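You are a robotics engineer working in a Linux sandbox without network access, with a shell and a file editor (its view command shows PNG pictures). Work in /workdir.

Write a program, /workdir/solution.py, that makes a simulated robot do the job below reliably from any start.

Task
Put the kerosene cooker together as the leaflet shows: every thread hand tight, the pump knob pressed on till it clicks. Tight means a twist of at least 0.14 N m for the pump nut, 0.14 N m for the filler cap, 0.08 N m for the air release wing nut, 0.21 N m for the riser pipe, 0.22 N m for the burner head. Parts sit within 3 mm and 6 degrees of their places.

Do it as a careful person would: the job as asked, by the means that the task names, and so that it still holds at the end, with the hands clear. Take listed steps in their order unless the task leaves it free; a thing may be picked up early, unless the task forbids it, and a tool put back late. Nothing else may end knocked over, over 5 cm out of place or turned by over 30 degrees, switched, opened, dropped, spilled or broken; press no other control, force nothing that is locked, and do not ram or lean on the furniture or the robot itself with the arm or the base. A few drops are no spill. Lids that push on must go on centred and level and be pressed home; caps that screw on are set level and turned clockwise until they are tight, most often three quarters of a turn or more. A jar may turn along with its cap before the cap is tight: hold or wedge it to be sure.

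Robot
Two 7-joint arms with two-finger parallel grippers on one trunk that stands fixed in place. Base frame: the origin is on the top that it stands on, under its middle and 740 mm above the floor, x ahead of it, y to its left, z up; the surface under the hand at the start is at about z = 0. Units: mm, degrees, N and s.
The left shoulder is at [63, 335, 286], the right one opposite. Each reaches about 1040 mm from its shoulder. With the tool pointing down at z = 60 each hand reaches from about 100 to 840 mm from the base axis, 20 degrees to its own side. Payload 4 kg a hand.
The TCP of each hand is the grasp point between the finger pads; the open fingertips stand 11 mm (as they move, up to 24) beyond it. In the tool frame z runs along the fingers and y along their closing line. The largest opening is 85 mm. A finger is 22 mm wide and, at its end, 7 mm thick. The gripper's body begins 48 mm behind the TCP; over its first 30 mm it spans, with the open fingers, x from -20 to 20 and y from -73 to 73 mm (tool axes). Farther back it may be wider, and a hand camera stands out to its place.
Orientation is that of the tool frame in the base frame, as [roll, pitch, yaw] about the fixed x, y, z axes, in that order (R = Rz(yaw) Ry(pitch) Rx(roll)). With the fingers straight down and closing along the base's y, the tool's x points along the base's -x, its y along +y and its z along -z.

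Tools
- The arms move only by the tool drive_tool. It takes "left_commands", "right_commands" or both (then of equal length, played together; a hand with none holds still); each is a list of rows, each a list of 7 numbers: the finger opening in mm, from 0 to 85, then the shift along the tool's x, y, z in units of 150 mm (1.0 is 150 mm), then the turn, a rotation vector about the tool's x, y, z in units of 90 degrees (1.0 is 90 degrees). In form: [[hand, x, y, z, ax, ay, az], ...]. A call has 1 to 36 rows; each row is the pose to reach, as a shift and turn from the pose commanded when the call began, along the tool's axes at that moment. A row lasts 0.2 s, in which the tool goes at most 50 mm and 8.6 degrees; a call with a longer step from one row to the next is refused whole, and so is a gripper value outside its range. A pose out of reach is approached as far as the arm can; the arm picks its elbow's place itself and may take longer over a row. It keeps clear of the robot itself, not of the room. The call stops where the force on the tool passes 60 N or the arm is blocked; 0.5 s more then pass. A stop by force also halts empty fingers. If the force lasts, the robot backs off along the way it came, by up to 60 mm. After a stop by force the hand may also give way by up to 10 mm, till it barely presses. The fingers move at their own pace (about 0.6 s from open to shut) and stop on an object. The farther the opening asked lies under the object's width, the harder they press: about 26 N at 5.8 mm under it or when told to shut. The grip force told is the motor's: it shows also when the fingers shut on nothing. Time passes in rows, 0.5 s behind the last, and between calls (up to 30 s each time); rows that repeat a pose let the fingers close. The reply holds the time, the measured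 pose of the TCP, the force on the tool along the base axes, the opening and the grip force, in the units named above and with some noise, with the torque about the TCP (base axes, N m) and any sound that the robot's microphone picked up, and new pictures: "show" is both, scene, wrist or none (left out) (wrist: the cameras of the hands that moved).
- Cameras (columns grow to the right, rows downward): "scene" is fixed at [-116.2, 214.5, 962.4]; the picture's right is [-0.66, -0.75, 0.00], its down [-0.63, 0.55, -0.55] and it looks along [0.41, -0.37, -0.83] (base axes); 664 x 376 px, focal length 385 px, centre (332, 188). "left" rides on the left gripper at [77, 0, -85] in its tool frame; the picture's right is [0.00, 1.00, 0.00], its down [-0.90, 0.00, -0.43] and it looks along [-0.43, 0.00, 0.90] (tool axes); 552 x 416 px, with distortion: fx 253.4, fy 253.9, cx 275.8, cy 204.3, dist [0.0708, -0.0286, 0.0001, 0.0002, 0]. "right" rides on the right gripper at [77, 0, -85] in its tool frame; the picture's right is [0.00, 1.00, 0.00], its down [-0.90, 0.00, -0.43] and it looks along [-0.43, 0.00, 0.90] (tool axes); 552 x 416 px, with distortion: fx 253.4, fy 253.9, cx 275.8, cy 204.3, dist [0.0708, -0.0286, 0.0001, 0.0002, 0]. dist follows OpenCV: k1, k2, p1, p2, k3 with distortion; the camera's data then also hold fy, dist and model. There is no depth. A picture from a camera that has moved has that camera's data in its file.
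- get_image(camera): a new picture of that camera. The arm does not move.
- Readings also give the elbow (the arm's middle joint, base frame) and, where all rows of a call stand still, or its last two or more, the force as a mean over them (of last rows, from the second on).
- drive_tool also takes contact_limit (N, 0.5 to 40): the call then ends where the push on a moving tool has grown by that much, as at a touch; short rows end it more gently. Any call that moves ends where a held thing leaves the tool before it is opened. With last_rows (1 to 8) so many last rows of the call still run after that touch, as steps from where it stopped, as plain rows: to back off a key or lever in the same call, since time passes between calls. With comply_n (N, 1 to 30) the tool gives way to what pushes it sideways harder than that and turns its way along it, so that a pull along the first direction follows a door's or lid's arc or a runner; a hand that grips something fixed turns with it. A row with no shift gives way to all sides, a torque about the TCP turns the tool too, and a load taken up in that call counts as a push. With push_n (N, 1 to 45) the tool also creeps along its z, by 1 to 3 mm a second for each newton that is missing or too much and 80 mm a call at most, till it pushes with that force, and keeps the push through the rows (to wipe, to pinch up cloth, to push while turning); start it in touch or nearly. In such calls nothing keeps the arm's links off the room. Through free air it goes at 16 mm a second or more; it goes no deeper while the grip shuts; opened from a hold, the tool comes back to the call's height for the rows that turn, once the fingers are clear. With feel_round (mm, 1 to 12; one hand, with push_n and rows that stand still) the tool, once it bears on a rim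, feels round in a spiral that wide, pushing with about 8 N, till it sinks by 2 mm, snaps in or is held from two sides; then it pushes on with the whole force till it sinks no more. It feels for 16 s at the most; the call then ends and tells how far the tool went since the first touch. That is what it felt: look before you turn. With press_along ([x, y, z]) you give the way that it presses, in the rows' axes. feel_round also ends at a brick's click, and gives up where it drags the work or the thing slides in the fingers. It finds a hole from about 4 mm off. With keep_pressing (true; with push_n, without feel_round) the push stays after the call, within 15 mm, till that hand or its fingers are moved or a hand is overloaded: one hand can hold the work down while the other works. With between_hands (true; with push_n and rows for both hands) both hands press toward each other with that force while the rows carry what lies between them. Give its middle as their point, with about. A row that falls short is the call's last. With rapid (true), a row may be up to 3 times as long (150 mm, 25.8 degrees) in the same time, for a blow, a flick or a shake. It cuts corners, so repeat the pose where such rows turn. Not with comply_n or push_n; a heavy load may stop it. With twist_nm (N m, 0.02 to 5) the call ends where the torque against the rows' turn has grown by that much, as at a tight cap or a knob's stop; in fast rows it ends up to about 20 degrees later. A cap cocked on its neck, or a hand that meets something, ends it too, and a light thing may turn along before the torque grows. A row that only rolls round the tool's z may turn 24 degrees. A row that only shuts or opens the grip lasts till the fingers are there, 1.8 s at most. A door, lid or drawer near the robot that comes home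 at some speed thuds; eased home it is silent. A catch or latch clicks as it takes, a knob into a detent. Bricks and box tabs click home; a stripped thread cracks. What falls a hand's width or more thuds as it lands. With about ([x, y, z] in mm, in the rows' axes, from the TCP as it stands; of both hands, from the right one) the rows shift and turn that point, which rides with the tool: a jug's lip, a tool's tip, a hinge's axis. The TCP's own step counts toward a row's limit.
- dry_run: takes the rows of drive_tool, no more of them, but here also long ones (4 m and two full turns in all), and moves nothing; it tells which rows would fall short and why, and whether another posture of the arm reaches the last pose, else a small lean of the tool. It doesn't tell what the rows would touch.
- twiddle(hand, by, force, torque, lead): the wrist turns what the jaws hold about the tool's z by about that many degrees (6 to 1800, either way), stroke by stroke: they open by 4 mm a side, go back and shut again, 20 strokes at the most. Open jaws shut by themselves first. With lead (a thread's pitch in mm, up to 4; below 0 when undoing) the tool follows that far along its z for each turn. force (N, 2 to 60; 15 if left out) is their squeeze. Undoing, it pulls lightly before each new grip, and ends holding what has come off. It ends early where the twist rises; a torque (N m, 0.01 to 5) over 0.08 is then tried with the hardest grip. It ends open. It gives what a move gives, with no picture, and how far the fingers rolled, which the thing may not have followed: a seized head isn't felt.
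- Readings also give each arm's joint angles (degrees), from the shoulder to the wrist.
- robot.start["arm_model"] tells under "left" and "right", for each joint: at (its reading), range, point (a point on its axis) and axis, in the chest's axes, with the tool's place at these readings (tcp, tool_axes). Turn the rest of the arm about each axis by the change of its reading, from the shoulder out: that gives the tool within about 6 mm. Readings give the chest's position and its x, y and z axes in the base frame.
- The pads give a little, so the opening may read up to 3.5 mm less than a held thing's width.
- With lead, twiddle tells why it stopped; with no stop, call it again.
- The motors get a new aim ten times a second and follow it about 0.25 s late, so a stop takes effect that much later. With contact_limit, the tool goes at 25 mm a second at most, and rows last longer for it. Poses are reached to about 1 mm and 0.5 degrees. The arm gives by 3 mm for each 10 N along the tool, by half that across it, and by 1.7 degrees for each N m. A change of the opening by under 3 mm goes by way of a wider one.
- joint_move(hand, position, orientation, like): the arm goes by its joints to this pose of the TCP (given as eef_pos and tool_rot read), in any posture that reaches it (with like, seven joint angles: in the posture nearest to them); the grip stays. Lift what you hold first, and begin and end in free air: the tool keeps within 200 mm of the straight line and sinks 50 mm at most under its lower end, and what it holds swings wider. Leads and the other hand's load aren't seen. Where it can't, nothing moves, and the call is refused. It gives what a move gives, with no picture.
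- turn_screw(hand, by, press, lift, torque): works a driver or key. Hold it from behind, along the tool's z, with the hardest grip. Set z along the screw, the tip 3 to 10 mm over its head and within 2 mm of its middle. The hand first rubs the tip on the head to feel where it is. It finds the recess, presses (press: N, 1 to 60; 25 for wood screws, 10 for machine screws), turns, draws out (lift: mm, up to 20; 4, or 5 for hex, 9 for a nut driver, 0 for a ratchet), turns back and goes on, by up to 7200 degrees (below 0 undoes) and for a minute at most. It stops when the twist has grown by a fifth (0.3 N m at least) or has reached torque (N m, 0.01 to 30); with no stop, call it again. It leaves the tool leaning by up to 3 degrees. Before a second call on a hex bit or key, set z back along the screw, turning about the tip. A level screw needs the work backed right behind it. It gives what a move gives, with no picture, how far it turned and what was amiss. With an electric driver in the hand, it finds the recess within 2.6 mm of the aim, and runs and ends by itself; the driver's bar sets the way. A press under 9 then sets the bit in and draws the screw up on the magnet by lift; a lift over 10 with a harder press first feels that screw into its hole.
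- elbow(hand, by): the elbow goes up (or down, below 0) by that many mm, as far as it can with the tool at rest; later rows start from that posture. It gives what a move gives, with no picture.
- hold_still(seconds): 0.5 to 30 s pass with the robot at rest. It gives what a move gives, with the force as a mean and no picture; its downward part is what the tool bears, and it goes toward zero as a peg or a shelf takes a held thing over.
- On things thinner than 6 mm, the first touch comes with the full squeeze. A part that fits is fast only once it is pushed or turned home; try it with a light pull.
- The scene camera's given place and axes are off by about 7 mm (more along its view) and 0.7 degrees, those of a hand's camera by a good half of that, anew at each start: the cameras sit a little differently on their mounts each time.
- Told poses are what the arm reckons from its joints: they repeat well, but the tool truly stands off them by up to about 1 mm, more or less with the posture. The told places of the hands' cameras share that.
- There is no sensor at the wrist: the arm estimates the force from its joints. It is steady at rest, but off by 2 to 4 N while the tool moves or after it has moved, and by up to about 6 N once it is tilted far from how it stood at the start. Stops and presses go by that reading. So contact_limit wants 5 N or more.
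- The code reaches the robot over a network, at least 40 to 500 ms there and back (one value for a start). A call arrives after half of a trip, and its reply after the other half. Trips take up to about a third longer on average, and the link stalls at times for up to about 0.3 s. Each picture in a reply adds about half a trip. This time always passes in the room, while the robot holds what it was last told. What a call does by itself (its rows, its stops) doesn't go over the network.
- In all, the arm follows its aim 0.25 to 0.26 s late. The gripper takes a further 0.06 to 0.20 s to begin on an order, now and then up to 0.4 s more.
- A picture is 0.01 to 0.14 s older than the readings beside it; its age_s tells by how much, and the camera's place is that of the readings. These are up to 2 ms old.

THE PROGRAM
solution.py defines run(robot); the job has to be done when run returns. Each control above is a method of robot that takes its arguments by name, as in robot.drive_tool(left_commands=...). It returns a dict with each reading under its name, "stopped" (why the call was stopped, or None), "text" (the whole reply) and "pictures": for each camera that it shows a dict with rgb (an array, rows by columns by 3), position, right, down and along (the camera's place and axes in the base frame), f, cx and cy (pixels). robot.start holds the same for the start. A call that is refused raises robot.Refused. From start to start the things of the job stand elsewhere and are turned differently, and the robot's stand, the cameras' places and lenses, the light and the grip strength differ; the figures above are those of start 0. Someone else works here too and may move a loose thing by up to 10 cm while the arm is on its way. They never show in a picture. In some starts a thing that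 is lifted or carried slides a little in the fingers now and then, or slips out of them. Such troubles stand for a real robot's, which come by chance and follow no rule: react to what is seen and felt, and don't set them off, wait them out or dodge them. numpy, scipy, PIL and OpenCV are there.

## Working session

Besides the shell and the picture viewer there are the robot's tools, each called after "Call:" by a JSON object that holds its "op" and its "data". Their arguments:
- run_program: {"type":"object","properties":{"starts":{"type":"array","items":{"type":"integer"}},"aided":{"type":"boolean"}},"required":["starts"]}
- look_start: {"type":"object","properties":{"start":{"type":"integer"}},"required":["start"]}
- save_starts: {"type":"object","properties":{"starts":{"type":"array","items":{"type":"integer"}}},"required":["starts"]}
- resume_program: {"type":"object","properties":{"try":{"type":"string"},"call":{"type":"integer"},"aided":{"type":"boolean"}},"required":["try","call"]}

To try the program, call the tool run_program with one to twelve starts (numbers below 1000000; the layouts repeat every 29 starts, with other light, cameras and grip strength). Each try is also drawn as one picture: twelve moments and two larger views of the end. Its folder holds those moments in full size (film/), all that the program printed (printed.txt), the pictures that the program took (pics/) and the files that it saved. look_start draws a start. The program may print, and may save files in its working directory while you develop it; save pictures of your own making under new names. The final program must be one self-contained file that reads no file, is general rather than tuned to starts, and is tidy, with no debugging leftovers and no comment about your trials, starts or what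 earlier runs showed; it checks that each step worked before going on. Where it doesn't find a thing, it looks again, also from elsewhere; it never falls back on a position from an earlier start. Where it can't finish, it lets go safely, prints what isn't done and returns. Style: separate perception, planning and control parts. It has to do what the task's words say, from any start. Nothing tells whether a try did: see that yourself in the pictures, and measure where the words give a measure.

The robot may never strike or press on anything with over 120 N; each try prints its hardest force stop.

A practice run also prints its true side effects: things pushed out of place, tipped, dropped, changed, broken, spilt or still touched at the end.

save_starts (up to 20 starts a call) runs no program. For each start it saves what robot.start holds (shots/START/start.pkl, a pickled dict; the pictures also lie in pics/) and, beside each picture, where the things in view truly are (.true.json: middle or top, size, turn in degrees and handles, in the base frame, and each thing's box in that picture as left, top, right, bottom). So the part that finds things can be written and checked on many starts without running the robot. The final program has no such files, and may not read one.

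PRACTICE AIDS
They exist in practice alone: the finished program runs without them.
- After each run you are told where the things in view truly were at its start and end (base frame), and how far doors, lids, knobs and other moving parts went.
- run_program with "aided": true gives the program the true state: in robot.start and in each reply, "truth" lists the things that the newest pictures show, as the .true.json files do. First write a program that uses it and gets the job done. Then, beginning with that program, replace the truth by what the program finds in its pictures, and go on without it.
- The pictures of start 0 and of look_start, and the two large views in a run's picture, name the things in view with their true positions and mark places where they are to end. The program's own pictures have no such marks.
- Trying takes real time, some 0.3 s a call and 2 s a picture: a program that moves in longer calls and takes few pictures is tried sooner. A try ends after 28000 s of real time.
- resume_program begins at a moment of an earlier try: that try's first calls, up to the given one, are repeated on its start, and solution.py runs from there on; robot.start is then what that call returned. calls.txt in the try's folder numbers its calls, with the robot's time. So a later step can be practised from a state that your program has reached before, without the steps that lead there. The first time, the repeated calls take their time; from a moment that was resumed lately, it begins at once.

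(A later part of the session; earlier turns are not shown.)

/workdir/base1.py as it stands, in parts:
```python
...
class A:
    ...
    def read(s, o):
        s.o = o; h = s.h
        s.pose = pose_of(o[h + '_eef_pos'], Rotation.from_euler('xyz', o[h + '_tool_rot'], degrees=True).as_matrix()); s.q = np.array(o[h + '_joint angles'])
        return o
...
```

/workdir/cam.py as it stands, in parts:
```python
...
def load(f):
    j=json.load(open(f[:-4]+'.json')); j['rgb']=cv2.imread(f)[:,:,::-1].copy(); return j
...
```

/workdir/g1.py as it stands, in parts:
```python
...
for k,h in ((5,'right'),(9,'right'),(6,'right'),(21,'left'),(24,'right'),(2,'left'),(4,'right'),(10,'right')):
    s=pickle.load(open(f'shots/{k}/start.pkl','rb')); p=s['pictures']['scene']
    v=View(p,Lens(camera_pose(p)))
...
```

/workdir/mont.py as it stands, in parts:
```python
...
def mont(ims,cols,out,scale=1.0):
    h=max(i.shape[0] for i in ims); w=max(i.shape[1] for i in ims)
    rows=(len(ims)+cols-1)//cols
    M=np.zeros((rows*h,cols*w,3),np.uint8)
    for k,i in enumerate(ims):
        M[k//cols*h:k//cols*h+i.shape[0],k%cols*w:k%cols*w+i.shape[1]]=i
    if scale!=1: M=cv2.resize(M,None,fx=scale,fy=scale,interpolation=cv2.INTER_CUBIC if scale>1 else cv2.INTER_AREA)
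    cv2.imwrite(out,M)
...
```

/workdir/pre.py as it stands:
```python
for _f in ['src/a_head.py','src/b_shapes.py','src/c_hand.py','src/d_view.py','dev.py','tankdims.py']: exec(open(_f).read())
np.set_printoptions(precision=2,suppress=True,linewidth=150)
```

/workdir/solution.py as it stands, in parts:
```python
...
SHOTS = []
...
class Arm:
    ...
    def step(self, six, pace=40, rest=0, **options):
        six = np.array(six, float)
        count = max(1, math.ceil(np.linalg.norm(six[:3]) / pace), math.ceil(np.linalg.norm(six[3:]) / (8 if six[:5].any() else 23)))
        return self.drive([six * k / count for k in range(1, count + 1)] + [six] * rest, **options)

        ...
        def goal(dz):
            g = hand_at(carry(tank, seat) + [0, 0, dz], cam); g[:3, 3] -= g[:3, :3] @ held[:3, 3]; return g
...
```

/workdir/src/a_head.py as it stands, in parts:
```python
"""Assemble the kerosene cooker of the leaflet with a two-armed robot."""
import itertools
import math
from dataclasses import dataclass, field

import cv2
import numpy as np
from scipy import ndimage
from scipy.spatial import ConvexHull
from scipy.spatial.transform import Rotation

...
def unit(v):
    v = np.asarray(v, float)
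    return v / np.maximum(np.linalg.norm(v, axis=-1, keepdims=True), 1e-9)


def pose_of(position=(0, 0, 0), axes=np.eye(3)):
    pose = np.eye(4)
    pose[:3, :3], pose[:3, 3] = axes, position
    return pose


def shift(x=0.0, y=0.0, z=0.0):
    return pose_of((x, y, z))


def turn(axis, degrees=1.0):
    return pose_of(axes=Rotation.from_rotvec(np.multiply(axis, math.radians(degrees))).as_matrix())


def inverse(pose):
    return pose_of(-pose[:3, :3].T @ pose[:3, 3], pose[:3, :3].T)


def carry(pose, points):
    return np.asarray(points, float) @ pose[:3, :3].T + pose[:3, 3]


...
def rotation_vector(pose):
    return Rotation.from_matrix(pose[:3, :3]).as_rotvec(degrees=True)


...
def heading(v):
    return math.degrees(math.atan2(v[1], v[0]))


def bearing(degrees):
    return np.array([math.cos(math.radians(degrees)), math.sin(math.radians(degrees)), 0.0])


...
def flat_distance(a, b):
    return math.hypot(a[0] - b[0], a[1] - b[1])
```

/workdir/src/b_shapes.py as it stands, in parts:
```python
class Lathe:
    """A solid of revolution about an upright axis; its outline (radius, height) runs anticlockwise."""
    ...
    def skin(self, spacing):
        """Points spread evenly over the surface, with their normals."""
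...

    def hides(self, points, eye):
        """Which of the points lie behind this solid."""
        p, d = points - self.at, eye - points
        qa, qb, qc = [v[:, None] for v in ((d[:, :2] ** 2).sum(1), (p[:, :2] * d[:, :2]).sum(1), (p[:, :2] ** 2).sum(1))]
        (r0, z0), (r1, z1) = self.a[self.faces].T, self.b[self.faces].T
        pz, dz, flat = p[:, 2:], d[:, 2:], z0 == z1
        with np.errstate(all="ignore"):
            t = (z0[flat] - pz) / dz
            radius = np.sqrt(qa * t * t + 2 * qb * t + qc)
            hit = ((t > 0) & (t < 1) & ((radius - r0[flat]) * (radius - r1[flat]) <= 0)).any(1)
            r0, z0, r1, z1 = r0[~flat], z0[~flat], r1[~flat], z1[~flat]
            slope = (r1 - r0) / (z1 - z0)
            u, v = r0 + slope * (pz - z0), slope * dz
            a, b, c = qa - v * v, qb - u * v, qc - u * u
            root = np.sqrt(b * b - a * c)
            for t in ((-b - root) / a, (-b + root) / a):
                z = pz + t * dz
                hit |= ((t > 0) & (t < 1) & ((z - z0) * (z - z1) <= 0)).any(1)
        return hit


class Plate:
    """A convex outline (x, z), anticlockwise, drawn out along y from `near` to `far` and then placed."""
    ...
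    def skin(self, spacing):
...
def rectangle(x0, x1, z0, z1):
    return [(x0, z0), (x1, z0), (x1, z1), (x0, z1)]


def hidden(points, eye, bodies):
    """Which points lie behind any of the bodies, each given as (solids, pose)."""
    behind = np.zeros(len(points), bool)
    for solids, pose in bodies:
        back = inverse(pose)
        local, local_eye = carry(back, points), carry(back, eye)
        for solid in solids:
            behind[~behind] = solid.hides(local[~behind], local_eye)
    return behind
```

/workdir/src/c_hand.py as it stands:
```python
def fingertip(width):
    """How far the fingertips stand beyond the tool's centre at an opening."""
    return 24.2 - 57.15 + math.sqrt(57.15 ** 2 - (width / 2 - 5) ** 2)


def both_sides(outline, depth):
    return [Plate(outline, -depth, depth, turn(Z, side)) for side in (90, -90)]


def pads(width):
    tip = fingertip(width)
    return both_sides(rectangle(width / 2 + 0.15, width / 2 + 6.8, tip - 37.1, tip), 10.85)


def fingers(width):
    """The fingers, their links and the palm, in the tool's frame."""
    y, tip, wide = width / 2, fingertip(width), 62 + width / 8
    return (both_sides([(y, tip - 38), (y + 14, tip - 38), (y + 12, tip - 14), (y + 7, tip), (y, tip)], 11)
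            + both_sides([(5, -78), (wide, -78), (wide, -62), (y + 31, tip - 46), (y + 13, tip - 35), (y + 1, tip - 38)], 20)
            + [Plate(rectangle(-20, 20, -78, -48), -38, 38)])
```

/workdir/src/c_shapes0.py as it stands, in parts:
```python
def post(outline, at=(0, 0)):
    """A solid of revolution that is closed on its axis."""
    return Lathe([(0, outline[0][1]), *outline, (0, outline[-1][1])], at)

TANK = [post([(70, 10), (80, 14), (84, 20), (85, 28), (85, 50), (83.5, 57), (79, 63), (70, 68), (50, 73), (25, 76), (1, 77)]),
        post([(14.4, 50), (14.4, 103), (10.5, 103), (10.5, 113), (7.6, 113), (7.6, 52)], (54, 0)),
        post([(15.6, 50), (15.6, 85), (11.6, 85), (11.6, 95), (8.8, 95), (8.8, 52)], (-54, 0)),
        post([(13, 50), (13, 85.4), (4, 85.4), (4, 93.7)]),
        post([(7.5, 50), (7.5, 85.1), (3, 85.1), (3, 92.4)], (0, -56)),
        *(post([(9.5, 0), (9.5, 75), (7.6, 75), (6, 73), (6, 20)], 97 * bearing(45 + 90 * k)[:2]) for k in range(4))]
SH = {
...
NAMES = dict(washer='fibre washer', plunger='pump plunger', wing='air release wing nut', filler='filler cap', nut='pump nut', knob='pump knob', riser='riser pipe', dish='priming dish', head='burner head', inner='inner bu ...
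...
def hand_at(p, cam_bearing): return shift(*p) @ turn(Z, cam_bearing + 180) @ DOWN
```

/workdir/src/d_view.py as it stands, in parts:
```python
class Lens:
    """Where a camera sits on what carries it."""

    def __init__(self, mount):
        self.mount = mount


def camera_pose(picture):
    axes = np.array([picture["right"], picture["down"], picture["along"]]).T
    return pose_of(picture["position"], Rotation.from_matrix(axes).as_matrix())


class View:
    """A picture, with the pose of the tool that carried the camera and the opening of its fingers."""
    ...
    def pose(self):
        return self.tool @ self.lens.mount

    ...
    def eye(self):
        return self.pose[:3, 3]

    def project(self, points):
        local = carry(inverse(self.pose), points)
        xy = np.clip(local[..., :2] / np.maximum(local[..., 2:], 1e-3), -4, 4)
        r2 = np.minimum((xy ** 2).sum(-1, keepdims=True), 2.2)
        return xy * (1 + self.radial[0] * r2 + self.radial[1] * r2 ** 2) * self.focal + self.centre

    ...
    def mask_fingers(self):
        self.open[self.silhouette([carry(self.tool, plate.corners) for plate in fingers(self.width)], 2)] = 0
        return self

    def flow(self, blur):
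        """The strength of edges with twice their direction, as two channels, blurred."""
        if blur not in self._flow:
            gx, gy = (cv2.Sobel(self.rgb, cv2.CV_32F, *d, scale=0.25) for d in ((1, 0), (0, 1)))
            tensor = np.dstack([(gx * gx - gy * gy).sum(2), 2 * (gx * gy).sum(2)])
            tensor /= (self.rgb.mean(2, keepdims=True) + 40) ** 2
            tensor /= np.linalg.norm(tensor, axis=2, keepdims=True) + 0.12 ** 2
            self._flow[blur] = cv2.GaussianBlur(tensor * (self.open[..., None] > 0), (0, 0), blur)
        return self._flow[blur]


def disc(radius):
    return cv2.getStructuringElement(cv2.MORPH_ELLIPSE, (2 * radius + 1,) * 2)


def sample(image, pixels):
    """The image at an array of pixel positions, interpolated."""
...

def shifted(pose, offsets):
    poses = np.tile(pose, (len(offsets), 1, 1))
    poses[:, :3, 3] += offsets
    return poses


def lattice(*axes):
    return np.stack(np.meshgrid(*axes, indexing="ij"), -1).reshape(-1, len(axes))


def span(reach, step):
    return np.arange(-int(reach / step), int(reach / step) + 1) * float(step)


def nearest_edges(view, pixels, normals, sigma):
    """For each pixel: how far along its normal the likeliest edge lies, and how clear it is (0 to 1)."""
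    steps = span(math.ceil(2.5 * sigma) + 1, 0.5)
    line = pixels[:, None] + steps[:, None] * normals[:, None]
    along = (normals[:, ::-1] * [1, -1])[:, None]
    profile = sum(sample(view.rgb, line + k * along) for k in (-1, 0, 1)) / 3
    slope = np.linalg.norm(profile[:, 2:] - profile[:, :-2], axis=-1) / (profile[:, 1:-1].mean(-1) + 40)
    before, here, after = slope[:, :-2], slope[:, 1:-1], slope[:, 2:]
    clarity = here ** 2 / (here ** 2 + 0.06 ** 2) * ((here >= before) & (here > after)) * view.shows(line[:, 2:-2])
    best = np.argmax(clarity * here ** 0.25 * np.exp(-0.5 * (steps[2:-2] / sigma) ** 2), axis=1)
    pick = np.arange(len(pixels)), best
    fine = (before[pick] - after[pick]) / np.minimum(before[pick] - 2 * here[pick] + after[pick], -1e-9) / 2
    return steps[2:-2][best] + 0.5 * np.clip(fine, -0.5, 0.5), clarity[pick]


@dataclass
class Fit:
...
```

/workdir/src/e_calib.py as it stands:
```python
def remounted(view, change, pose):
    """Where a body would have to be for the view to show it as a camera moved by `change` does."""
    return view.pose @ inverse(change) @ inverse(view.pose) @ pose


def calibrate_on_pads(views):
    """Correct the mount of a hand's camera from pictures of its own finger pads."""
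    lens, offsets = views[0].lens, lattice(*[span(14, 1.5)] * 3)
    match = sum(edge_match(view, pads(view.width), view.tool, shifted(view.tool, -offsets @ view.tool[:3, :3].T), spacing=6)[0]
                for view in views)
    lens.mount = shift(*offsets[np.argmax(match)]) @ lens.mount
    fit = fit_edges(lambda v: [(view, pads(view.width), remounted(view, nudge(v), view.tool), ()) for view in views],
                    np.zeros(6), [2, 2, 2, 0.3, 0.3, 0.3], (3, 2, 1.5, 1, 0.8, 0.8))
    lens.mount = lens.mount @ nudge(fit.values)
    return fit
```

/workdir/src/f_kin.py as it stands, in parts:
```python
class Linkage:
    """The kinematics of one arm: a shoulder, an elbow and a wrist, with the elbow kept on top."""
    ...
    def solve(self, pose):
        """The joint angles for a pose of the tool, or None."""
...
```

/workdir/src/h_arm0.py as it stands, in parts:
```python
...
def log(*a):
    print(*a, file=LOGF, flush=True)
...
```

View /workdir/tmp/m1.png

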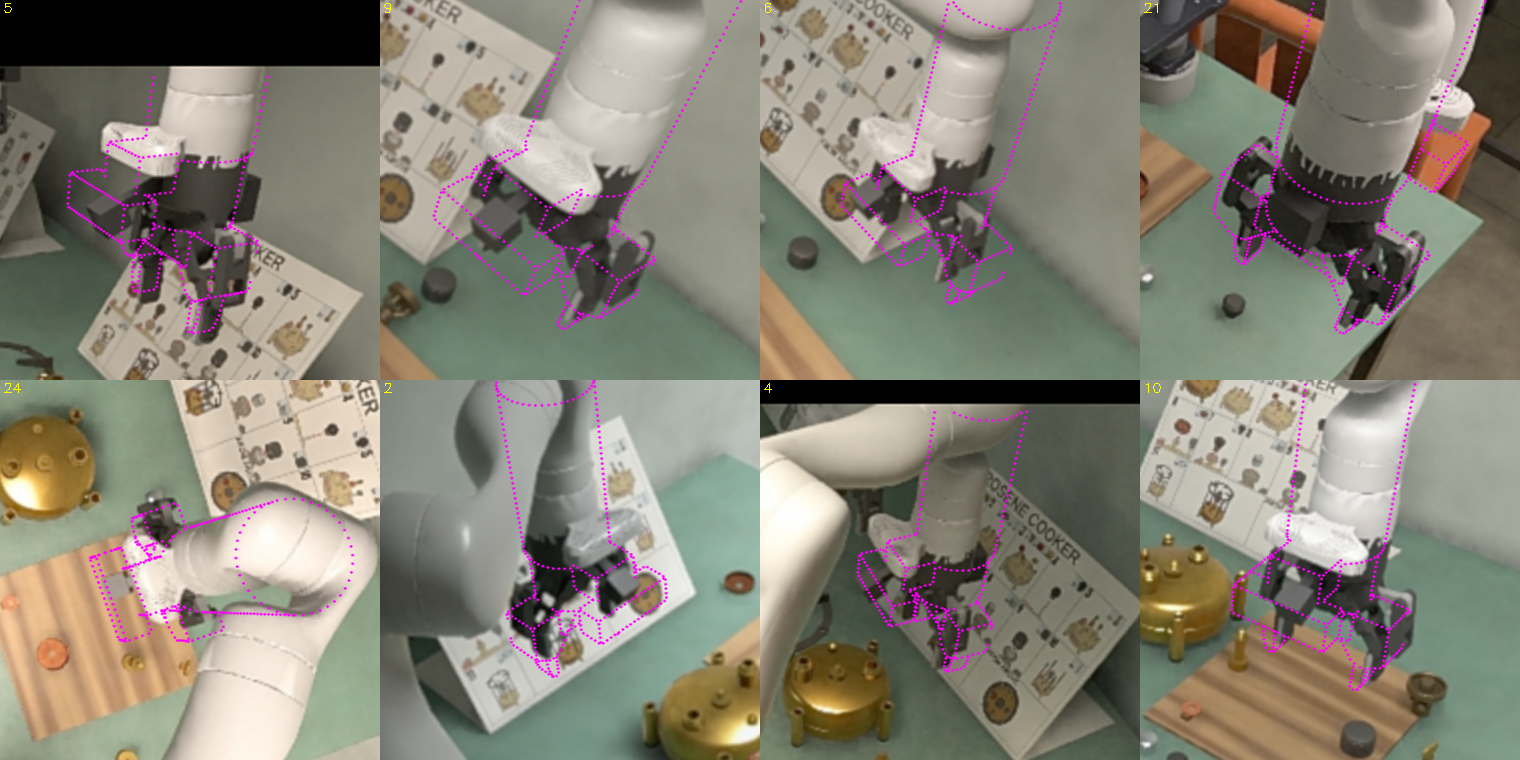

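```bash
cd /workdir; cat > g2.py <<'E'
exec(open('pre.py').read())
ims=[]
for k,h in ((18,'left'),(18,'right'),(4,'left'),(4,'right'),(8,'left'),(8,'right'),(21,'left'),(24,'left'),(2,'left'),(3,'right'),(9,'left'),(10,'right')):
    s=pickle.load(open(f'shots/{k}/start.pkl','rb')); p=s['pictures'][h]
    im=cv2.GaussianBlur(p['rgb'].astype(np.float32),(0,0),1.2)+6
    a=np.log(im[...,1]/im[...,0]); b=np.log(im[...,1]/im[...,2])
    ref=np.percentile(a,85)
    col=cv2.applyColorMap(np.clip(128+a/ref*100,0,255).astype(np.uint8),cv2.COLORMAP_TURBO)
    cv2.putText(col,f'{k} {ref:.2f} b{np.median(b[a>ref]):.2f}',(3,20),0,0.8,(255,255,255),2)
    ims+= [p['rgb'][:,:,::-1],col]
mont(ims,6,'tmp/m1.png',0.5)
E
python g2.py
```

```text
(no output)
```

View /workdir/tmp/m1.png

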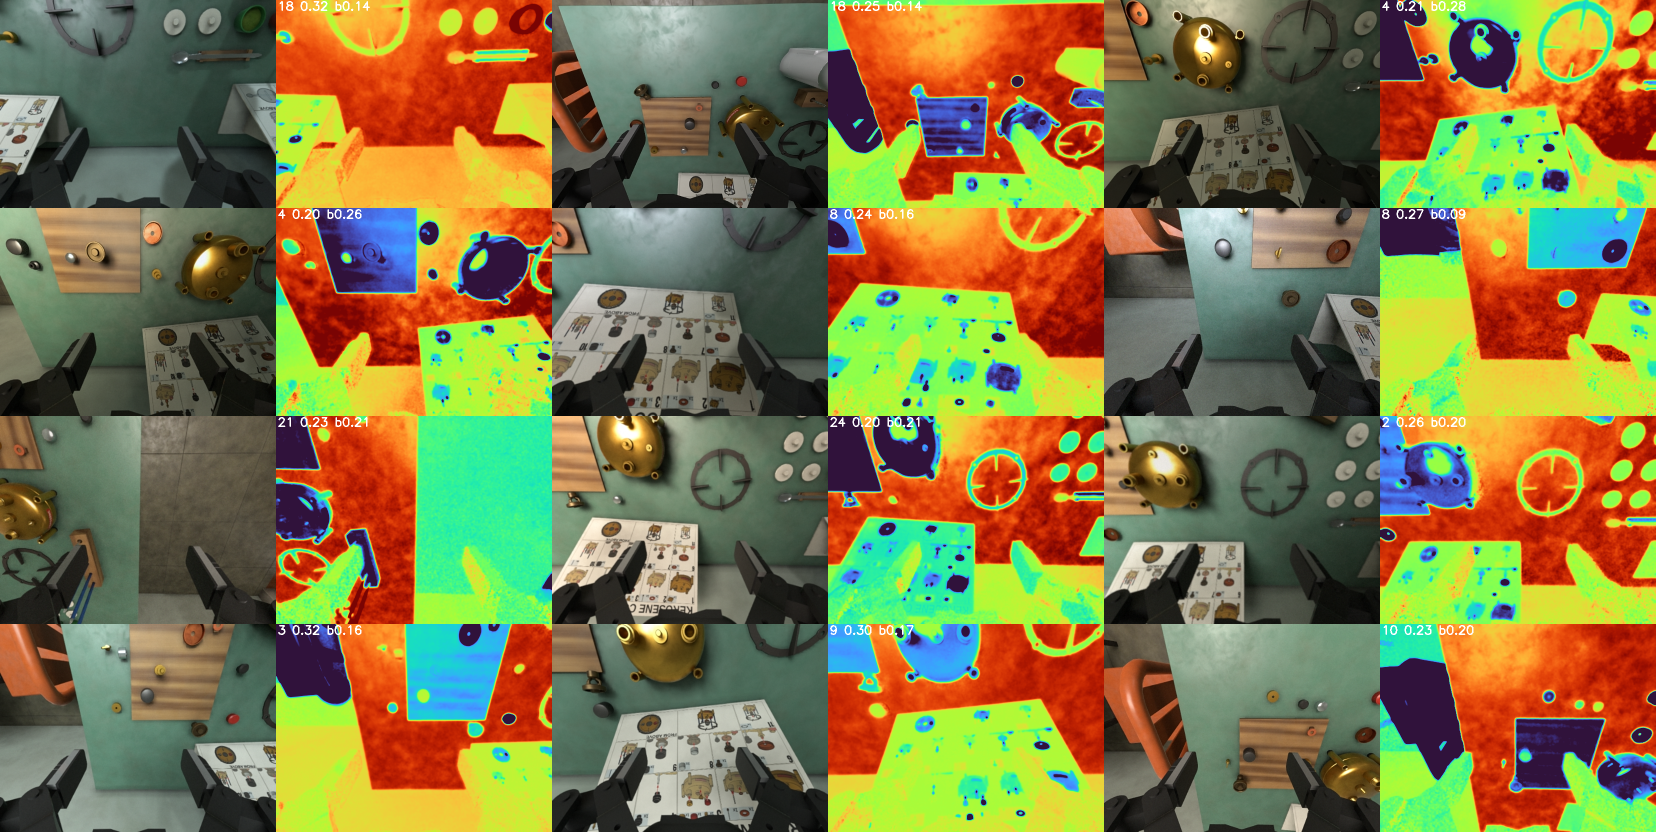

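```bash
cd /workdir; python - <<'E'
import re
p='src/a_head.py'; s=open(p).read()
s=s.replace("import itertools\nimport math\nfrom dataclasses import dataclass, field\n","import itertools\nimport math\nfrom dataclasses import dataclass, field\nfrom functools import cached_property, lru_cache\n")
s=s.replace("from scipy.spatial import ConvexHull\n","from scipy.spatial import ConvexHull, cKDTree\nfrom scipy.spatial.distance import cdist\n")
s=s.rstrip()+'''


def lattice(*axes):
    return np.stack(np.meshgrid(*axes, indexing="ij"), -1).reshape(-1, len(axes))


def span(reach, step):
    return np.arange(-int(reach / step), int(reach / step) + 1) * float(step)


def shifted(pose, offsets):
    poses = np.tile(pose, (len(offsets), 1, 1))
    poses[:, :3, 3] += offsets
    return poses


def beads(corners, spacing=25):
    """Points strung along a chain of straight lines."""
    return np.concatenate([np.linspace(a, b, 2 + int(np.linalg.norm(np.subtract(b, a)) / spacing))
                           for a, b in itertools.pairwise(corners)])


'''
open(p,'w').write(s)
p='src/d_view.py'; s=open(p).read()
s=s[:s.index("def shifted(")]+s[s.index("def nearest_edges("):]
s=s.replace('''    """Where a camera sits on what carries it."""

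    def __init__(self, mount):
        self.mount = mount
''','''    """Where a camera sits on what carries it, and how it sees the colour of the table."""

    def __init__(self, mount):
        self.mount, self.table = mount, None

    def learn_table(self, views):
        tints = np.concatenate([view.tint[view.open > 0] for view in views])
        self.table = np.median(tints[tints[:, 0] > 0.7 * np.percentile(tints[:, 0], 92)], axis=0)
''')
s=s.replace('''    def flow(self, blur):''','''    @cached_property
    def tint(self):
        """The logarithms of green over red and of green over blue."""
        logs = np.log(cv2.GaussianBlur(self.rgb, (0, 0), 1.0) + 6)
        return logs[..., 1:2] - logs[..., ::2]

    @cached_property
    def bare(self):
        """A mask of the pixels that surely show the bare table."""
        off = self.tint - self.lens.table
        alike = (off[..., 0] > -0.24 * self.lens.table[0]) & (np.abs(off[..., 1]) < 0.14)
        return cv2.morphologyEx(self.open * alike, cv2.MORPH_OPEN, disc(3))

    def flow(self, blur):''')
open(p,'w').write(s)
p='src/b_shapes.py'; s=open(p).read()
s=s.replace('''    def hides(self, points, eye):
        rate =''','''    def distance(self, points):
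        """How far outside the plate each point lies at the least; below zero inside."""
        return (points @ self.normals.T - self.offsets).max(1)

    def hides(self, points, eye):
        rate =''')
s=s.replace('''def hidden(points''','''def post(outline, at=(0, 0)):
    """A solid of revolution that is closed on its axis."""
    return Lathe([(0, outline[0][1]), *outline, (0, outline[-1][1])], at)


def skin_of(solids, spacing):
    return tuple(map(np.concatenate, zip(*(solid.skin(spacing) for solid in solids))))


def hidden(points''')
open(p,'w').write(s)
p='src/c_hand.py'; s=open(p).read().rstrip()+'''


WRIST = [Plate([47 * bearing(45 * k + 22.5)[:2] for k in range(8)], 78, 340, turn(X, -90)),
         Plate(rectangle(-54, 100, -130, -76), -19, 19), Plate(rectangle(30, 76, -172, -128), -48, 48)]


@lru_cache(maxsize=None)
def hand_solids(width):
    return fingers(width) + WRIST


@lru_cache(maxsize=None)
def hand_points(width):
    """Points all over the hand, with its camera and wrist."""
    return np.concatenate([skin_of(hand_solids(width), 24)[0], *(plate.corners for plate in hand_solids(width))])


def hand_down(position, camera_side):
    """The tool's pose with the fingers down and the camera on the side of that bearing."""
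    return shift(*position) @ turn(Z, camera_side) @ turn(X, 180)


'''
open(p,'w').write(s)
E
cat > src/g_room.py <<'E'
class Room:
    """What stands in the hands' way: the things that are known, and the space that no picture shows to be free."""

    CELL, CORNER, SHAPE, UNSEEN = 10.0, np.array([-500.0, -1250.0]), (165, 250), 700.0

    def __init__(self, mast_top):
        self.cells = self.CORNER + self.CELL * lattice(*map(np.arange, self.SHAPE))
        self.ceiling = np.full(len(self.cells), self.UNSEEN)
        self.table = np.zeros(len(self.cells), bool)
        self.mast = np.concatenate([beads([(0, 0, 0), (0, 0, 110)]) + 30 * bearing(60 * k) for k in range(6)]
                                   + [beads([(0, 0, 110), mast_top])])
        self.things = []
        self.refresh()

    def carve(self, view):
        """Wherever a line of sight reaches the bare table, the space above that line is free."""
        near = np.flatnonzero(np.linalg.norm(self.cells - view.eye[:2], axis=1) < 750)
        for level in (290, 250, 200, 150, 100, 60, 30, 0):
            if level < view.eye[2] - 60:
                free = near[sample(view.bare, view.project(np.c_[self.cells[near], np.full(len(near), level)])) > 250]
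                self.ceiling[free] = np.minimum(self.ceiling[free], level)
        self.table[free] = True

    def explain(self, points, margin):
        """Take whatever hides the table near these points to be something known."""
        near = cKDTree(points[:, :2]).query(self.cells, distance_upper_bound=margin)[0] < margin
        self.ceiling[near] = 0

    def refresh(self, without=None):
        """Gather the obstacles anew, leaving out the thing that is being handled."""
        self.cloud = np.concatenate([[(0, 0, -100)], *(thing.points for thing in self.things if thing is not without)])
        self.tree = cKDTree(self.cloud)
        self.heights = ndimage.maximum_filter(ndimage.minimum_filter(self.ceiling.reshape(self.SHAPE), 2), 3)

    def height_at(self, points):
        index = np.round((points[:, :2] - self.CORNER) / self.CELL).astype(int)
        return self.heights[tuple(np.clip(index, 0, np.subtract(self.SHAPE, 1)).T)]

    def trespass(self, points):
        """How many of the points lie in space that isn't known to be free."""
        return int((points[:, 2] < self.height_at(points)).sum())

    def crowding(self, points, margin=30):
        """A penalty for points that come close to known things or the table, or into unknown space."""
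        gaps = np.minimum(self.tree.query(points, distance_upper_bound=margin)[0], np.clip(points[:, 2], 0, margin))
        return ((1 - gaps / margin) ** 2).sum() + 0.3 * self.trespass(points)

    def clearance(self, tool, width):
        """The gap between the hand and the nearest known thing, up to 20 mm."""
        local = carry(inverse(tool), self.cloud)
        local = local[(np.abs(local[:, :2]) < 120).all(1) & (local[:, 2] < 45)]
        return min([20.0] + [plate.distance(local).min() for plate in hand_solids(width) if len(local)])


E
cat > src/h_arm.py <<'E'
class Setback(Exception):
    """A step didn't work out as planned."""


class Arm:
    """One arm with its hand and camera; `aim` is the pose that the tool was last told to take."""

    def __init__(self, robot, side):
        self.robot, self.side = robot, side
        self.linkage = Linkage(robot.start["arm_model"][side], np.array(robot.start["chest position"]))
        self.note(robot.start)
        self.aim, self.opening = self.pose, min(85.0, self.width)
        self.told_mount = inverse(self.pose) @ camera_pose(robot.start["pictures"][side])
        self.lens = Lens(self.told_mount)

    def note(self, reply):
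        read = {key[len(self.side) + 1:]: value for key, value in reply.items() if key.startswith(self.side)}
        self.pose = pose_of(read["eef_pos"], Rotation.from_euler("xyz", read["tool_rot"], degrees=True).as_matrix())
        self.joints, self.width = np.array(read["joint angles"]), read["width"]
        self.force, self.torque = np.array(read["ft_force"]), np.array(read["wrist_torque"])
        self.fell_short = any("out of reach" in key for key in read)
        self.reply = reply

    def call(self, control, **arguments):
        try:
            self.note(getattr(self.robot, control)(**arguments))
        except self.robot.Refused as refusal:
            raise Setback(f"the {self.side} arm refused a move ({refusal})") from None
        return self.reply["stopped"]

    def swing(self, joints, pose):
        """Go to a posture by the joints."""
        angles = Rotation.from_matrix(pose[:3, :3]).as_euler("xyz", degrees=True)
        stopped = self.call("joint_move", hand=self.side, position=pose[:3, 3].tolist(),
                            orientation=angles.tolist(), like=joints.tolist())
        self.aim = self.pose if stopped else pose
        if stopped:
            raise Setback(f"the {self.side} arm was stopped on its way ({stopped})")

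    def drive(self, poses, **options):
        """Lead the tool through the poses, a row each; tell why it stopped early, if it did."""
        for first in range(0, len(poses), 36):
            steps = [inverse(self.aim) @ pose for pose in poses[first:first + 36]]
            rows = [[float(v) for v in (self.opening, *step[:3, 3] / 150, *rotation_vector(step) / 90)] for step in steps]
            stopped = self.call("drive_tool", **{self.side + "_commands": rows}, **options)
            self.aim = self.pose if stopped or self.fell_short else self.aim @ steps[-1]
            if self.fell_short and np.linalg.norm((self.pose - poses[first + len(steps) - 1])[:3, 3]) > 3 and not stopped:
                raise Setback(f"the {self.side} arm fell short of its aim")
            if stopped:
                return stopped
        return None

    def glide(self, pose, pace=35, **options):
        """Go to a pose along a straight line, at most `pace` millimetres a row."""
        change = inverse(self.aim) @ pose
        way, twist = change[:3, 3], rotation_vector(change)
        rolls_only = np.abs([*way, *twist[:2]]).max() < 1e-6
        count = max(1, math.ceil(np.linalg.norm(way) / pace), math.ceil(np.linalg.norm(twist) / (23 if rolls_only else 8)))
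        return self.drive([self.aim @ shift(*way * k / count) @ turn(twist, k / count) for k in range(1, count + 1)], **options)

    def grip(self, opening):
        self.opening = min(85.0, opening)
        self.drive([self.aim])

    def look(self):
        self.drive([self.aim], show="wrist")
        picture = self.reply["pictures"][self.side]
        tool = pose_of(self.pose[:3, 3], camera_pose(picture)[:3, :3] @ self.told_mount[:3, :3].T)
        return View(picture, self.lens, tool, self.width)


E
cat > src/i_route.py <<'E'
CRUISE = 335.0      # height of the tool's centre on its way from place to place


def skeleton(linkage, joints):
    """Points along the middle of an arm, from its foot to its palm, and the pose of its tool."""
    bones, tool = linkage.bones(joints)
    return beads([bones[0] * [1, 1, 0], *bones, carry(tool, (0, 0, -60))]), tool


def robot_gap(room, linkage, joints, width, others):
    """How much room an arm has to spare toward its own foot, the camera mast and the other arm's points."""
    line, tool = skeleton(linkage, joints)
    hand = carry(tool, hand_points(width))
    return min(cdist(hand, line[:22]).min() - 58, cdist(hand, room.mast).min() - 45, cdist(line[12:], room.mast).min() - 90,
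               cdist(hand, others).min() - 62, cdist(line, others).min() - 132)


def waypoints(linkage, pose, cruise):
    """Postures that lead from a pose up to cruising height and then to a comfortable distance."""
    rises = [shift(z=rise) @ pose for rise in np.arange(cruise - pose[2, 3], 30, -20)]
    above = next((joints for joints in map(linkage.solve, rises) if joints is not None), None)
    out = (pose[:3, 3] - linkage.shoulder) * [1, 1, 0]
    spot = linkage.shoulder * [1, 1, 0] + unit(out) * np.clip(np.linalg.norm(out), 300, 480) + cruise * Z
    easy = linkage.solve(hand_down(spot, heading(out)))
    if easy is not None:
        easy[6] = linkage.solve(pose)[6]
    return [via for via in ([], [above], [easy], [above, easy]) if all(joints is not None for joints in via)]


def plan_route(room, linkage, start, goal, width, load, others):
    """The postures to pass on the way from the joints `start` to the pose `goal`, and how tight that way is."""
    moving = np.concatenate([hand_points(width), load])
    cruise = CRUISE + max(0.0, moving[:, 2].max() - 40)
    known = {}

    def cost(a, b):
        key = a.tobytes() + b.tobytes()
        if key not in known:
            known[key] = 0.0
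            for joints in np.linspace(a, b, 3 + int(np.abs(b - a)[:6].max() / 3 + abs(b - a)[6] / 15))[1:-1]:
                line, tool = skeleton(linkage, joints)
                known[key] += room.crowding(np.concatenate([carry(tool, moving), line[30:-12] - 50 * Z]))
                known[key] += max(0.0, -robot_gap(room, linkage, joints, width, others))
        return known[key]

    here, end = linkage.bones(start)[1], linkage.solve(goal)
    outs = waypoints(linkage, here, cruise) if linkage.solve(here) is not None else [[]]
    routes = sorted(([start, *out, *back[::-1], end] for out in outs for back in waypoints(linkage, goal, cruise)), key=len)
    best, least = None, math.inf
    for route in routes:
        if 0.3 * len(route) < least:
            total = 0.3 * len(route) + sum(cost(a, b) for a, b in itertools.pairwise(route))
            best, least = (route, total) if total < least else (best, least)
    return [joints for a, b in itertools.pairwise(best) for joints in gentle_steps(linkage, a, b)], least - 0.3 * len(best)


def gentle_steps(linkage, a, b):
    """Split a move of the joints until the tool stays near the straight line in each piece."""
    path = np.array([linkage.bones(joints)[1][:3, 3] for joints in np.linspace(a, b, 9)])
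    strays = np.linalg.norm(path - np.linspace(path[0], path[-1], 9), axis=1).max() > 140
    if strays or path[:, 2].min() < path[[0, -1], 2].min() - 30:
        return gentle_steps(linkage, a, (a + b) / 2) + gentle_steps(linkage, (a + b) / 2, b)
    return [b]


E
cat > c1.py <<'E'
import pickle
LOGF = open('log.txt', 'w'); SHOTS = []
def log(*a): print(*a, file=LOGF, flush=True)
np.set_printoptions(precision=2, suppress=True, linewidth=200)
def run(robot):
    try: job(robot)
    finally:
        for s in SHOTS: s['picture'] = {**s['picture'], 'rgb': cv2.imencode('.png', np.asarray(s['picture']['rgb']))[1]}
        pickle.dump(SHOTS, open('shots.pkl', 'wb'))
def job(robot):
    arms = [Arm(robot, h) for h in ('left', 'right')]
    room = Room(robot.start['pictures']['scene']['position'])
    known = {t['name']: t for t in robot.start['truth']}
    def look(a, tag):
        v = a.look()
        SHOTS.append(dict(tag=tag, side=a.side, picture=a.reply['pictures'][a.side], tool=v.tool, width=a.width, mount=a.lens.mount, truth=a.reply.get('truth')))
        for t in a.reply.get('truth') or []: known[t['name']] = t
        return v
    other = lambda a: arms[a is arms[0]]
    line = lambda a: skeleton(a.linkage, a.joints)[0]
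    def go(a, goal):
        route, tight = plan_route(room, a.linkage, a.joints, goal, 85, np.zeros((0, 3)), line(other(a)))
        t0 = a.reply['time_s']
        if tight > 20: log('too tight', a.side, goal[:3, 3], tight); return False
        for j in route: a.swing(j, goal if j is route[-1] else a.linkage.bones(j)[1])
        log('go', a.side, goal[:3, 3], len(route), round(tight, 1), a.reply['time_s'], a.joints.round()); return True
    def panorama(a, tag, widths=(85,) * 4, step=90):
        way = -1 if a.joints[6] * a.linkage.signs[6] > 0 else 1
        vs = []
        for k, w in enumerate(widths):
            if k: a.opening = w; a.glide(a.aim @ turn(Z, way * step))
            vs.append(look(a, tag))
        return vs
    def stand(a, p, z, roll=135):
        az = heading(np.array([*p[:2], 0]) - a.linkage.shoulder)
        opts = [hand_down([*p[:2], z], az + s * roll) for s in (1, -1)]
        opts = [(abs(j[6] - a.joints[6]), k) for k, j in enumerate(map(a.linkage.solve, opts)) if j is not None]
        return hand_down([*p[:2], z], az + (1, -1)[min(opts)[1]] * roll) if opts else None
    def free(a, pose, others):
        pts = np.concatenate([carry(pose @ turn(Z, r), hand_points(85)) for r in range(0, 360, 60)])
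        return room.trespass(pts - 15 * Z) == 0 and room.trespass(pts + 0.25 * (pts - pose[:3, 3]) * [1, 1, 0]) == 0 and robot_gap(room, a.linkage, a.linkage.solve(pose), 85, others) > 45
    seen = []
    for a in arms:
        log('q7', a.joints, a.linkage.signs)
        q7 = a.joints[6]; want = 135 * np.sign(q7)
        a.glide(a.aim @ turn(Z, (want - q7) * a.linkage.signs[6]))
        vs = panorama(a, 'first', (85, 45, 12, 85)); log('after', a.joints)
        f = calibrate_on_pads(vs); log('pads', f.support)
        for s in SHOTS:
            if s['side'] == a.side: s['mount'] = a.lens.mount
        for v in vs: v.mask_fingers()
        a.lens.learn_table(vs)
        for v in vs: room.carve(v)
        seen.append(a.pose[:3, 3])
    tank = np.array(known['cooker tank']['centre'])
    def park(a):
        sg = 1 if a.side == 'left' else -1
        for b in range(45, -31, -15):
            g = hand_down(a.linkage.shoulder * [1, 1, 0] + 320 * bearing(b * sg) + CRUISE * Z, b * sg)
            if free(a, g, line(other(a))):
                if flat_distance(g[:, 3], a.pose[:, 3]) > 30: go(a, g)
                return
    foot = lambda a: beads([a.linkage.shoulder * [1, 1, 0], a.linkage.shoulder + 300 * Z])
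    for k in range(9):
        room.refresh()
        cands = [(flat_distance(p, tank) + 0.3 * abs(r - 380) + 0.01 * flat_distance(p, a.pose[:, 3]), i, p) for i, a in enumerate(arms) for r in (300, 380, 460) for b in range(-120, 121, 12)
                 for p in [a.linkage.shoulder + r * bearing(b)] if min(flat_distance(p, q) for q in seen) > 230 and flat_distance(p, tank) < 520]
        for _, i, p in sorted(cands, key=lambda c: c[0]):
            a = arms[i]; g = stand(a, p, CRUISE - 20)
            if g is not None and free(a, g, foot(other(a))): break
        else: break
        if not free(a, g, line(other(a))): park(other(a))
        seen.append(p)
        if go(a, g):
            for v in panorama(a, 'survey'): room.carve(v.mask_fingers())
    room.refresh()
    for a in arms:
        park(other(a))
        for z in (185, 215, 245):
            g = stand(a, tank, z)
            if g is not None and robot_gap(room, a.linkage, a.linkage.solve(g), 85, line(other(a))) > 0 and room.trespass(carry(g, hand_points(85))) == 0 and go(a, g):
                panorama(a, 'tank'); break
    rng = np.random.RandomState(int(abs(tank[0] * 7 + tank[1])))
    names = [n for n in known if n in NAMES.values() and n not in ('cooker tank',)]
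    chosen = [n for n in names if known[n]['tilt'] > 3] + list(rng.choice(names, 4, replace=False))
    for n in dict.fromkeys(chosen):
        t = known[n]; p = np.array(t['centre'])
        a = min(arms, key=lambda a: abs(flat_distance(p, a.linkage.shoulder) - 420))
        park(other(a))
        for z in t['foot_top_z'][1] + np.arange(90, 200, 30):
            g = stand(a, p, z, 120)
            if g is not None and room.trespass(np.concatenate([carry(g @ turn(Z, r), hand_points(85)) for r in range(0, 360, 45)]) - 15 * Z) == 0 and robot_gap(room, a.linkage, a.linkage.solve(g), 85, line(other(a))) > 30:
                try:
                    if go(a, g):
                        panorama(a, 'close ' + n, (85,) * 3, 120)
                        low = shift(z=t['foot_top_z'][1] + 40 - z) @ a.aim
                        if room.trespass(carry(low, hand_points(85))) == 0: a.glide(low, contact_limit=None) if 0 else a.glide(low); look(a, 'near ' + n); a.glide(shift(z=60) @ a.aim)
                except Setback as e: log('SETBACK', e)
                break
    pickle.dump(room.ceiling, open('ceiling.pkl', 'wb'))
E
sed -i '1,4d' src/c_shapes0.py; head -c 200 src/c_shapes0.py
cat src/a_head.py src/b_shapes.py src/c_hand.py src/c_shapes0.py src/d_view.py src/e_calib.py src/f_kin.py src/g_room.py src/h_arm.py src/i_route.py c1.py > solution.py; python -c "
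exec(open('solution.py').read())
print(hand_down([0,0,0],30).round(2), hand_at([0,0,0],30).round(2), len(hand_points(85)), WRIST[0].corners.min(0),WRIST[0].corners.max(0), WRIST[0].distance(np.array([[0,0,-100.],[60,0,-100]])))"; python --version; rm log.txt
```

```text
TANK = [post([(70, 10), (80, 14), (84, 20), (85, 28), (85, 50), (83.5, 57), (79, 63), (70, 68), (50, 73), (25, 76), (1, 77)]),
        post([(14.4, 50), (14.4, 103), (10.5, 103), (10.5, 113), (7.6, 11[[ 0.87  0.5   0.    0.  ]
 [ 0.5  -0.87 -0.    0.  ]
 [ 0.    0.   -1.    0.  ]
 [ 0.    0.    0.    1.  ]] [[ 0.87  0.5  -0.    0.  ]
 [ 0.5  -0.87 -0.    0.  ]
 [-0.    0.   -1.    0.  ]
 [ 0.    0.    0.    1.  ]] 394 [ -43.42  -43.42 -340.  ] [ 43.42  43.42 -78.  ] [-22.    16.58]
Python 3.13.15
```

Call:
{"op": "run_program", "data": {"starts": [21,0,9,18], "aided": true}}

```text
start 21: the program ran to its end; ended at 25 s after 16 calls; force stops 0; side effects: none; picture: runs/014_start21/film.png
truly, at the start (base frame, mm): cooker tank middle [479.0, 94.0, 57.0], turned 166.0 degrees; pump plunger middle [587.0, 243.0, 46.0], turned -174.0 degrees; fibre washer middle [313.0, 131.0, 18.0], turned 180.0 degrees; priming dish middle [186.0, 109.0, 15.0], turned 13.0 degrees; inner burner cap middle [278.0, 215.0, 11.0], turned 93.0 degrees; outer burner cap middle [481.0, -68.0, 15.0], turned 6.0 degrees; cooker leg middle [794.0, 264.0, 106.0], turned -174.0 degrees; cooker leg middle [742.0, 259.0, 106.0], turned -174.0 degrees; cooker leg middle [690.0, 254.0, 106.0], turned -174.0 degrees; cooker leg middle [639.0, 248.0, 106.0], turned -174.0 degrees; pan support middle [751.0, -2.0, 11.0], turned -83.0 degrees; pump nut middle [107.0, -33.0, 16.0], turned -16.0 degrees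; pump knob middle [239.0, 316.0, 13.0], turned 12.0 degrees; filler cap middle [235.0, -86.0, 17.0], turned 12.0 degrees; air release wing nut middle [137.0, 27.0, 22.0], turned -38.0 degrees; riser pipe middle [299.0, 68.0, 40.0], turned 65.0 degrees
truly, at the end (base frame, mm): cooker tank middle [479.0, 94.0, 57.0], turned 166.0 degrees; pump plunger middle [587.0, 243.0, 46.0], turned -174.0 degrees; fibre washer middle [313.0, 131.0, 18.0], turned 180.0 degrees; priming dish middle [186.0, 109.0, 15.0], turned 13.0 degrees; inner burner cap middle [278.0, 215.0, 11.0], turned 93.0 degrees; outer burner cap middle [481.0, -68.0, 15.0], turned 6.0 degrees; cooker leg middle [794.0, 264.0, 106.0], turned -174.0 degrees; cooker leg middle [742.0, 259.0, 106.0], turned -174.0 degrees; cooker leg middle [690.0, 254.0, 106.0], turned -174.0 degrees; cooker leg middle [639.0, 248.0, 106.0], turned -174.0 degrees; pan support middle [751.0, -2.0, 11.0], turned -83.0 degrees; pump nut middle [107.0, -33.0, 16.0], turned -16.0 degrees; pump knob middle [239.0, 316.0, 13.0], turned 12.0 degrees; filler cap middle [235.0, -86.0, 17.0], turned 12.0 degrees; air release wing nut middle [137.0, 27.0, 22.0], turned -38.0 degrees; riser pipe middle [299.0, 68.0, 40.0], turned 65.0 degrees

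start 0: the program ran to its end; ended at 22 s after 16 calls; force stops 0; side effects: none; picture: runs/014_start0/film.png
truly, at the start (base frame, mm): cooker tank middle [322.0, -141.0, 57.0], turned -102.0 degrees; pump plunger middle [196.0, 39.0, 46.0], turned -82.0 degrees; fibre washer middle [219.0, -337.0, 18.0], turned -90.0 degrees; priming dish middle [482.0, -529.0, 14.0], turned -163.0 degrees; inner burner cap middle [130.0, -153.0, 11.0], turned 62.0 degrees; outer burner cap middle [218.0, -611.0, 15.0], turned 0.0 degrees; cooker leg middle [166.0, 245.0, 106.0], turned -82.0 degrees; cooker leg middle [174.0, 193.0, 106.0], turned -82.0 degrees; cooker leg middle [181.0, 142.0, 106.0], turned -82.0 degrees; cooker leg middle [189.0, 90.0, 106.0], turned -82.0 degrees; pan support middle [403.0, 151.0, 11.0], turned -82.0 degrees; pump nut middle [353.0, -491.0, 16.0], turned 174.0 degrees; pump knob middle [311.0, -314.0, 21.0], turned 160.0 degrees; filler cap middle [455.0, -302.0, 17.0], turned 71.0 degrees; air release wing nut middle [235.0, -490.0, 22.0], turned -37.0 degrees; burner head middle [390.0, -597.0, 26.0], turned -139.0 degrees
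truly, at the end (base frame, mm): cooker tank middle [322.0, -141.0, 57.0], turned -102.0 degrees; pump plunger middle [196.0, 39.0, 46.0], turned -82.0 degrees; fibre washer middle [219.0, -337.0, 18.0], turned -90.0 degrees; priming dish middle [482.0, -529.0, 14.0], turned -163.0 degrees; inner burner cap middle [130.0, -153.0, 11.0], turned 62.0 degrees; outer burner cap middle [218.0, -611.0, 15.0], turned 0.0 degrees; cooker leg middle [166.0, 245.0, 106.0], turned -82.0 degrees; cooker leg middle [174.0, 193.0, 106.0], turned -82.0 degrees; cooker leg middle [181.0, 142.0, 106.0], turned -82.0 degrees; cooker leg middle [189.0, 90.0, 106.0], turned -82.0 degrees; pan support middle [403.0, 151.0, 11.0], turned -82.0 degrees; pump nut middle [353.0, -491.0, 16.0], turned 174.0 degrees; pump knob middle [311.0, -314.0, 21.0], turned 160.0 degrees; filler cap middle [455.0, -302.0, 17.0], turned 71.0 degrees; air release wing nut middle [235.0, -490.0, 22.0], turned -37.0 degrees; riser pipe middle [118.0, -509.0, 12.0], turned 87.0 degrees

start 9: the program ran to its end; ended at 54 s after 27 calls; force stops 0; side effects: none; picture: runs/014_start9/film.png
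truly, at the start (base frame, mm): cooker tank middle [414.0, -119.0, 57.0], turned -87.0 degrees; pump plunger middle [137.0, 14.0, 46.0], turned -80.0 degrees; fibre washer middle [219.0, -337.0, 18.0], turned -90.0 degrees; inner burner cap middle [543.0, -597.0, 11.0], turned 136.0 degrees; outer burner cap middle [579.0, -313.0, 15.0], turned 176.0 degrees; cooker leg middle [100.0, 219.0, 106.0], turned -80.0 degrees; cooker leg middle [109.0, 168.0, 106.0], turned -80.0 degrees; cooker leg middle [118.0, 117.0, 106.0], turned -80.0 degrees; cooker leg middle [128.0, 65.0, 106.0], turned -80.0 degrees; pan support middle [344.0, 164.0, 11.0], turned 98.0 degrees; pump nut middle [272.0, -204.0, 8.0], turned 141.0 degrees; pump knob middle [380.0, -609.0, 13.0], turned -164.0 degrees; filler cap middle [170.0, -273.0, 9.0], turned -178.0 degrees; air release wing nut middle [226.0, -191.0, 14.0], turned -92.0 degrees; riser pipe middle [361.0, -537.0, 40.0], turned 24.0 degrees; burner head middle [504.0, -311.0, 20.0], turned -86.0 degrees
truly, at the end (base frame, mm): cooker tank middle [414.0, -119.0, 57.0], turned -87.0 degrees; pump plunger middle [137.0, 14.0, 46.0], turned -80.0 degrees; fibre washer middle [219.0, -337.0, 18.0], turned -90.0 degrees; priming dish middle [192.0, -121.0, 7.0], turned -22.0 degrees; inner burner cap middle [543.0, -597.0, 11.0], turned 136.0 degrees; outer burner cap middle [579.0, -313.0, 15.0], turned 176.0 degrees; cooker leg middle [100.0, 219.0, 106.0], turned -80.0 degrees; cooker leg middle [109.0, 168.0, 106.0], turned -80.0 degrees; cooker leg middle [118.0, 117.0, 106.0], turned -80.0 degrees; cooker leg middle [128.0, 65.0, 106.0], turned -80.0 degrees; pan support middle [344.0, 164.0, 11.0], turned 98.0 degrees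; pump nut middle [272.0, -204.0, 8.0], turned 141.0 degrees; pump knob middle [380.0, -609.0, 13.0], turned -164.0 degrees; filler cap middle [170.0, -273.0, 9.0], turned -178.0 degrees; air release wing nut middle [226.0, -191.0, 14.0], turned -92.0 degrees; riser pipe middle [361.0, -537.0, 40.0], turned 24.0 degrees

start 18: the program ran to its end; ended at 53 s after 26 calls; force stops 0; side effects: none; picture: runs/014_start18/film.png
truly, at the start (base frame, mm): cooker tank middle [276.0, -455.0, 57.0], turned -32.0 degrees; pump plunger middle [176.0, -259.0, 46.0], turned -90.0 degrees; fibre washer middle [216.0, -642.0, 18.0], turned -90.0 degrees; priming dish middle [300.0, -898.0, 7.0], turned 107.0 degrees; inner burner cap middle [430.0, -706.0, 19.0], turned -29.0 degrees; outer burner cap middle [286.0, -678.0, 23.0], turned 41.0 degrees; cooker leg middle [177.0, -51.0, 106.0], turned -90.0 degrees; cooker leg middle [177.0, -103.0, 106.0], turned -90.0 degrees; cooker leg middle [177.0, -155.0, 106.0], turned -90.0 degrees; cooker leg middle [177.0, -207.0, 106.0], turned -90.0 degrees; pan support middle [390.0, -180.0, 11.0], turned -176.0 degrees; pump nut middle [429.0, -838.0, 16.0], turned -23.0 degrees; pump knob middle [125.0, -587.0, 13.0], turned -84.0 degrees; filler cap middle [116.0, -495.0, 9.0], turned -130.0 degrees; air release wing nut middle [465.0, -538.0, 14.0], turned -111.0 degrees; riser pipe middle [450.0, -396.0, 32.0], turned -13.0 degrees
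truly, at the end (base frame, mm): cooker tank middle [276.0, -455.0, 57.0], turned -32.0 degrees; pump plunger middle [176.0, -259.0, 46.0], turned -90.0 degrees; fibre washer middle [216.0, -642.0, 18.0], turned -90.0 degrees; priming dish middle [300.0, -898.0, 7.0], turned 107.0 degrees; inner burner cap middle [430.0, -706.0, 19.0], turned -29.0 degrees; outer burner cap middle [286.0, -678.0, 23.0], turned 41.0 degrees; cooker leg middle [177.0, -51.0, 106.0], turned -90.0 degrees; cooker leg middle [177.0, -103.0, 106.0], turned -90.0 degrees; cooker leg middle [177.0, -155.0, 106.0], turned -90.0 degrees; cooker leg middle [177.0, -207.0, 106.0], turned -90.0 degrees; pan support middle [390.0, -180.0, 11.0], turned -176.0 degrees; pump nut middle [429.0, -838.0, 16.0], turned -23.0 degrees; pump knob middle [125.0, -587.0, 13.0], turned -84.0 degrees; filler cap middle [116.0, -495.0, 9.0], turned -130.0 degrees; air release wing nut middle [465.0, -538.0, 14.0], turned -111.0 degrees; riser pipe middle [450.0, -396.0, 32.0], turned -13.0 degrees
```

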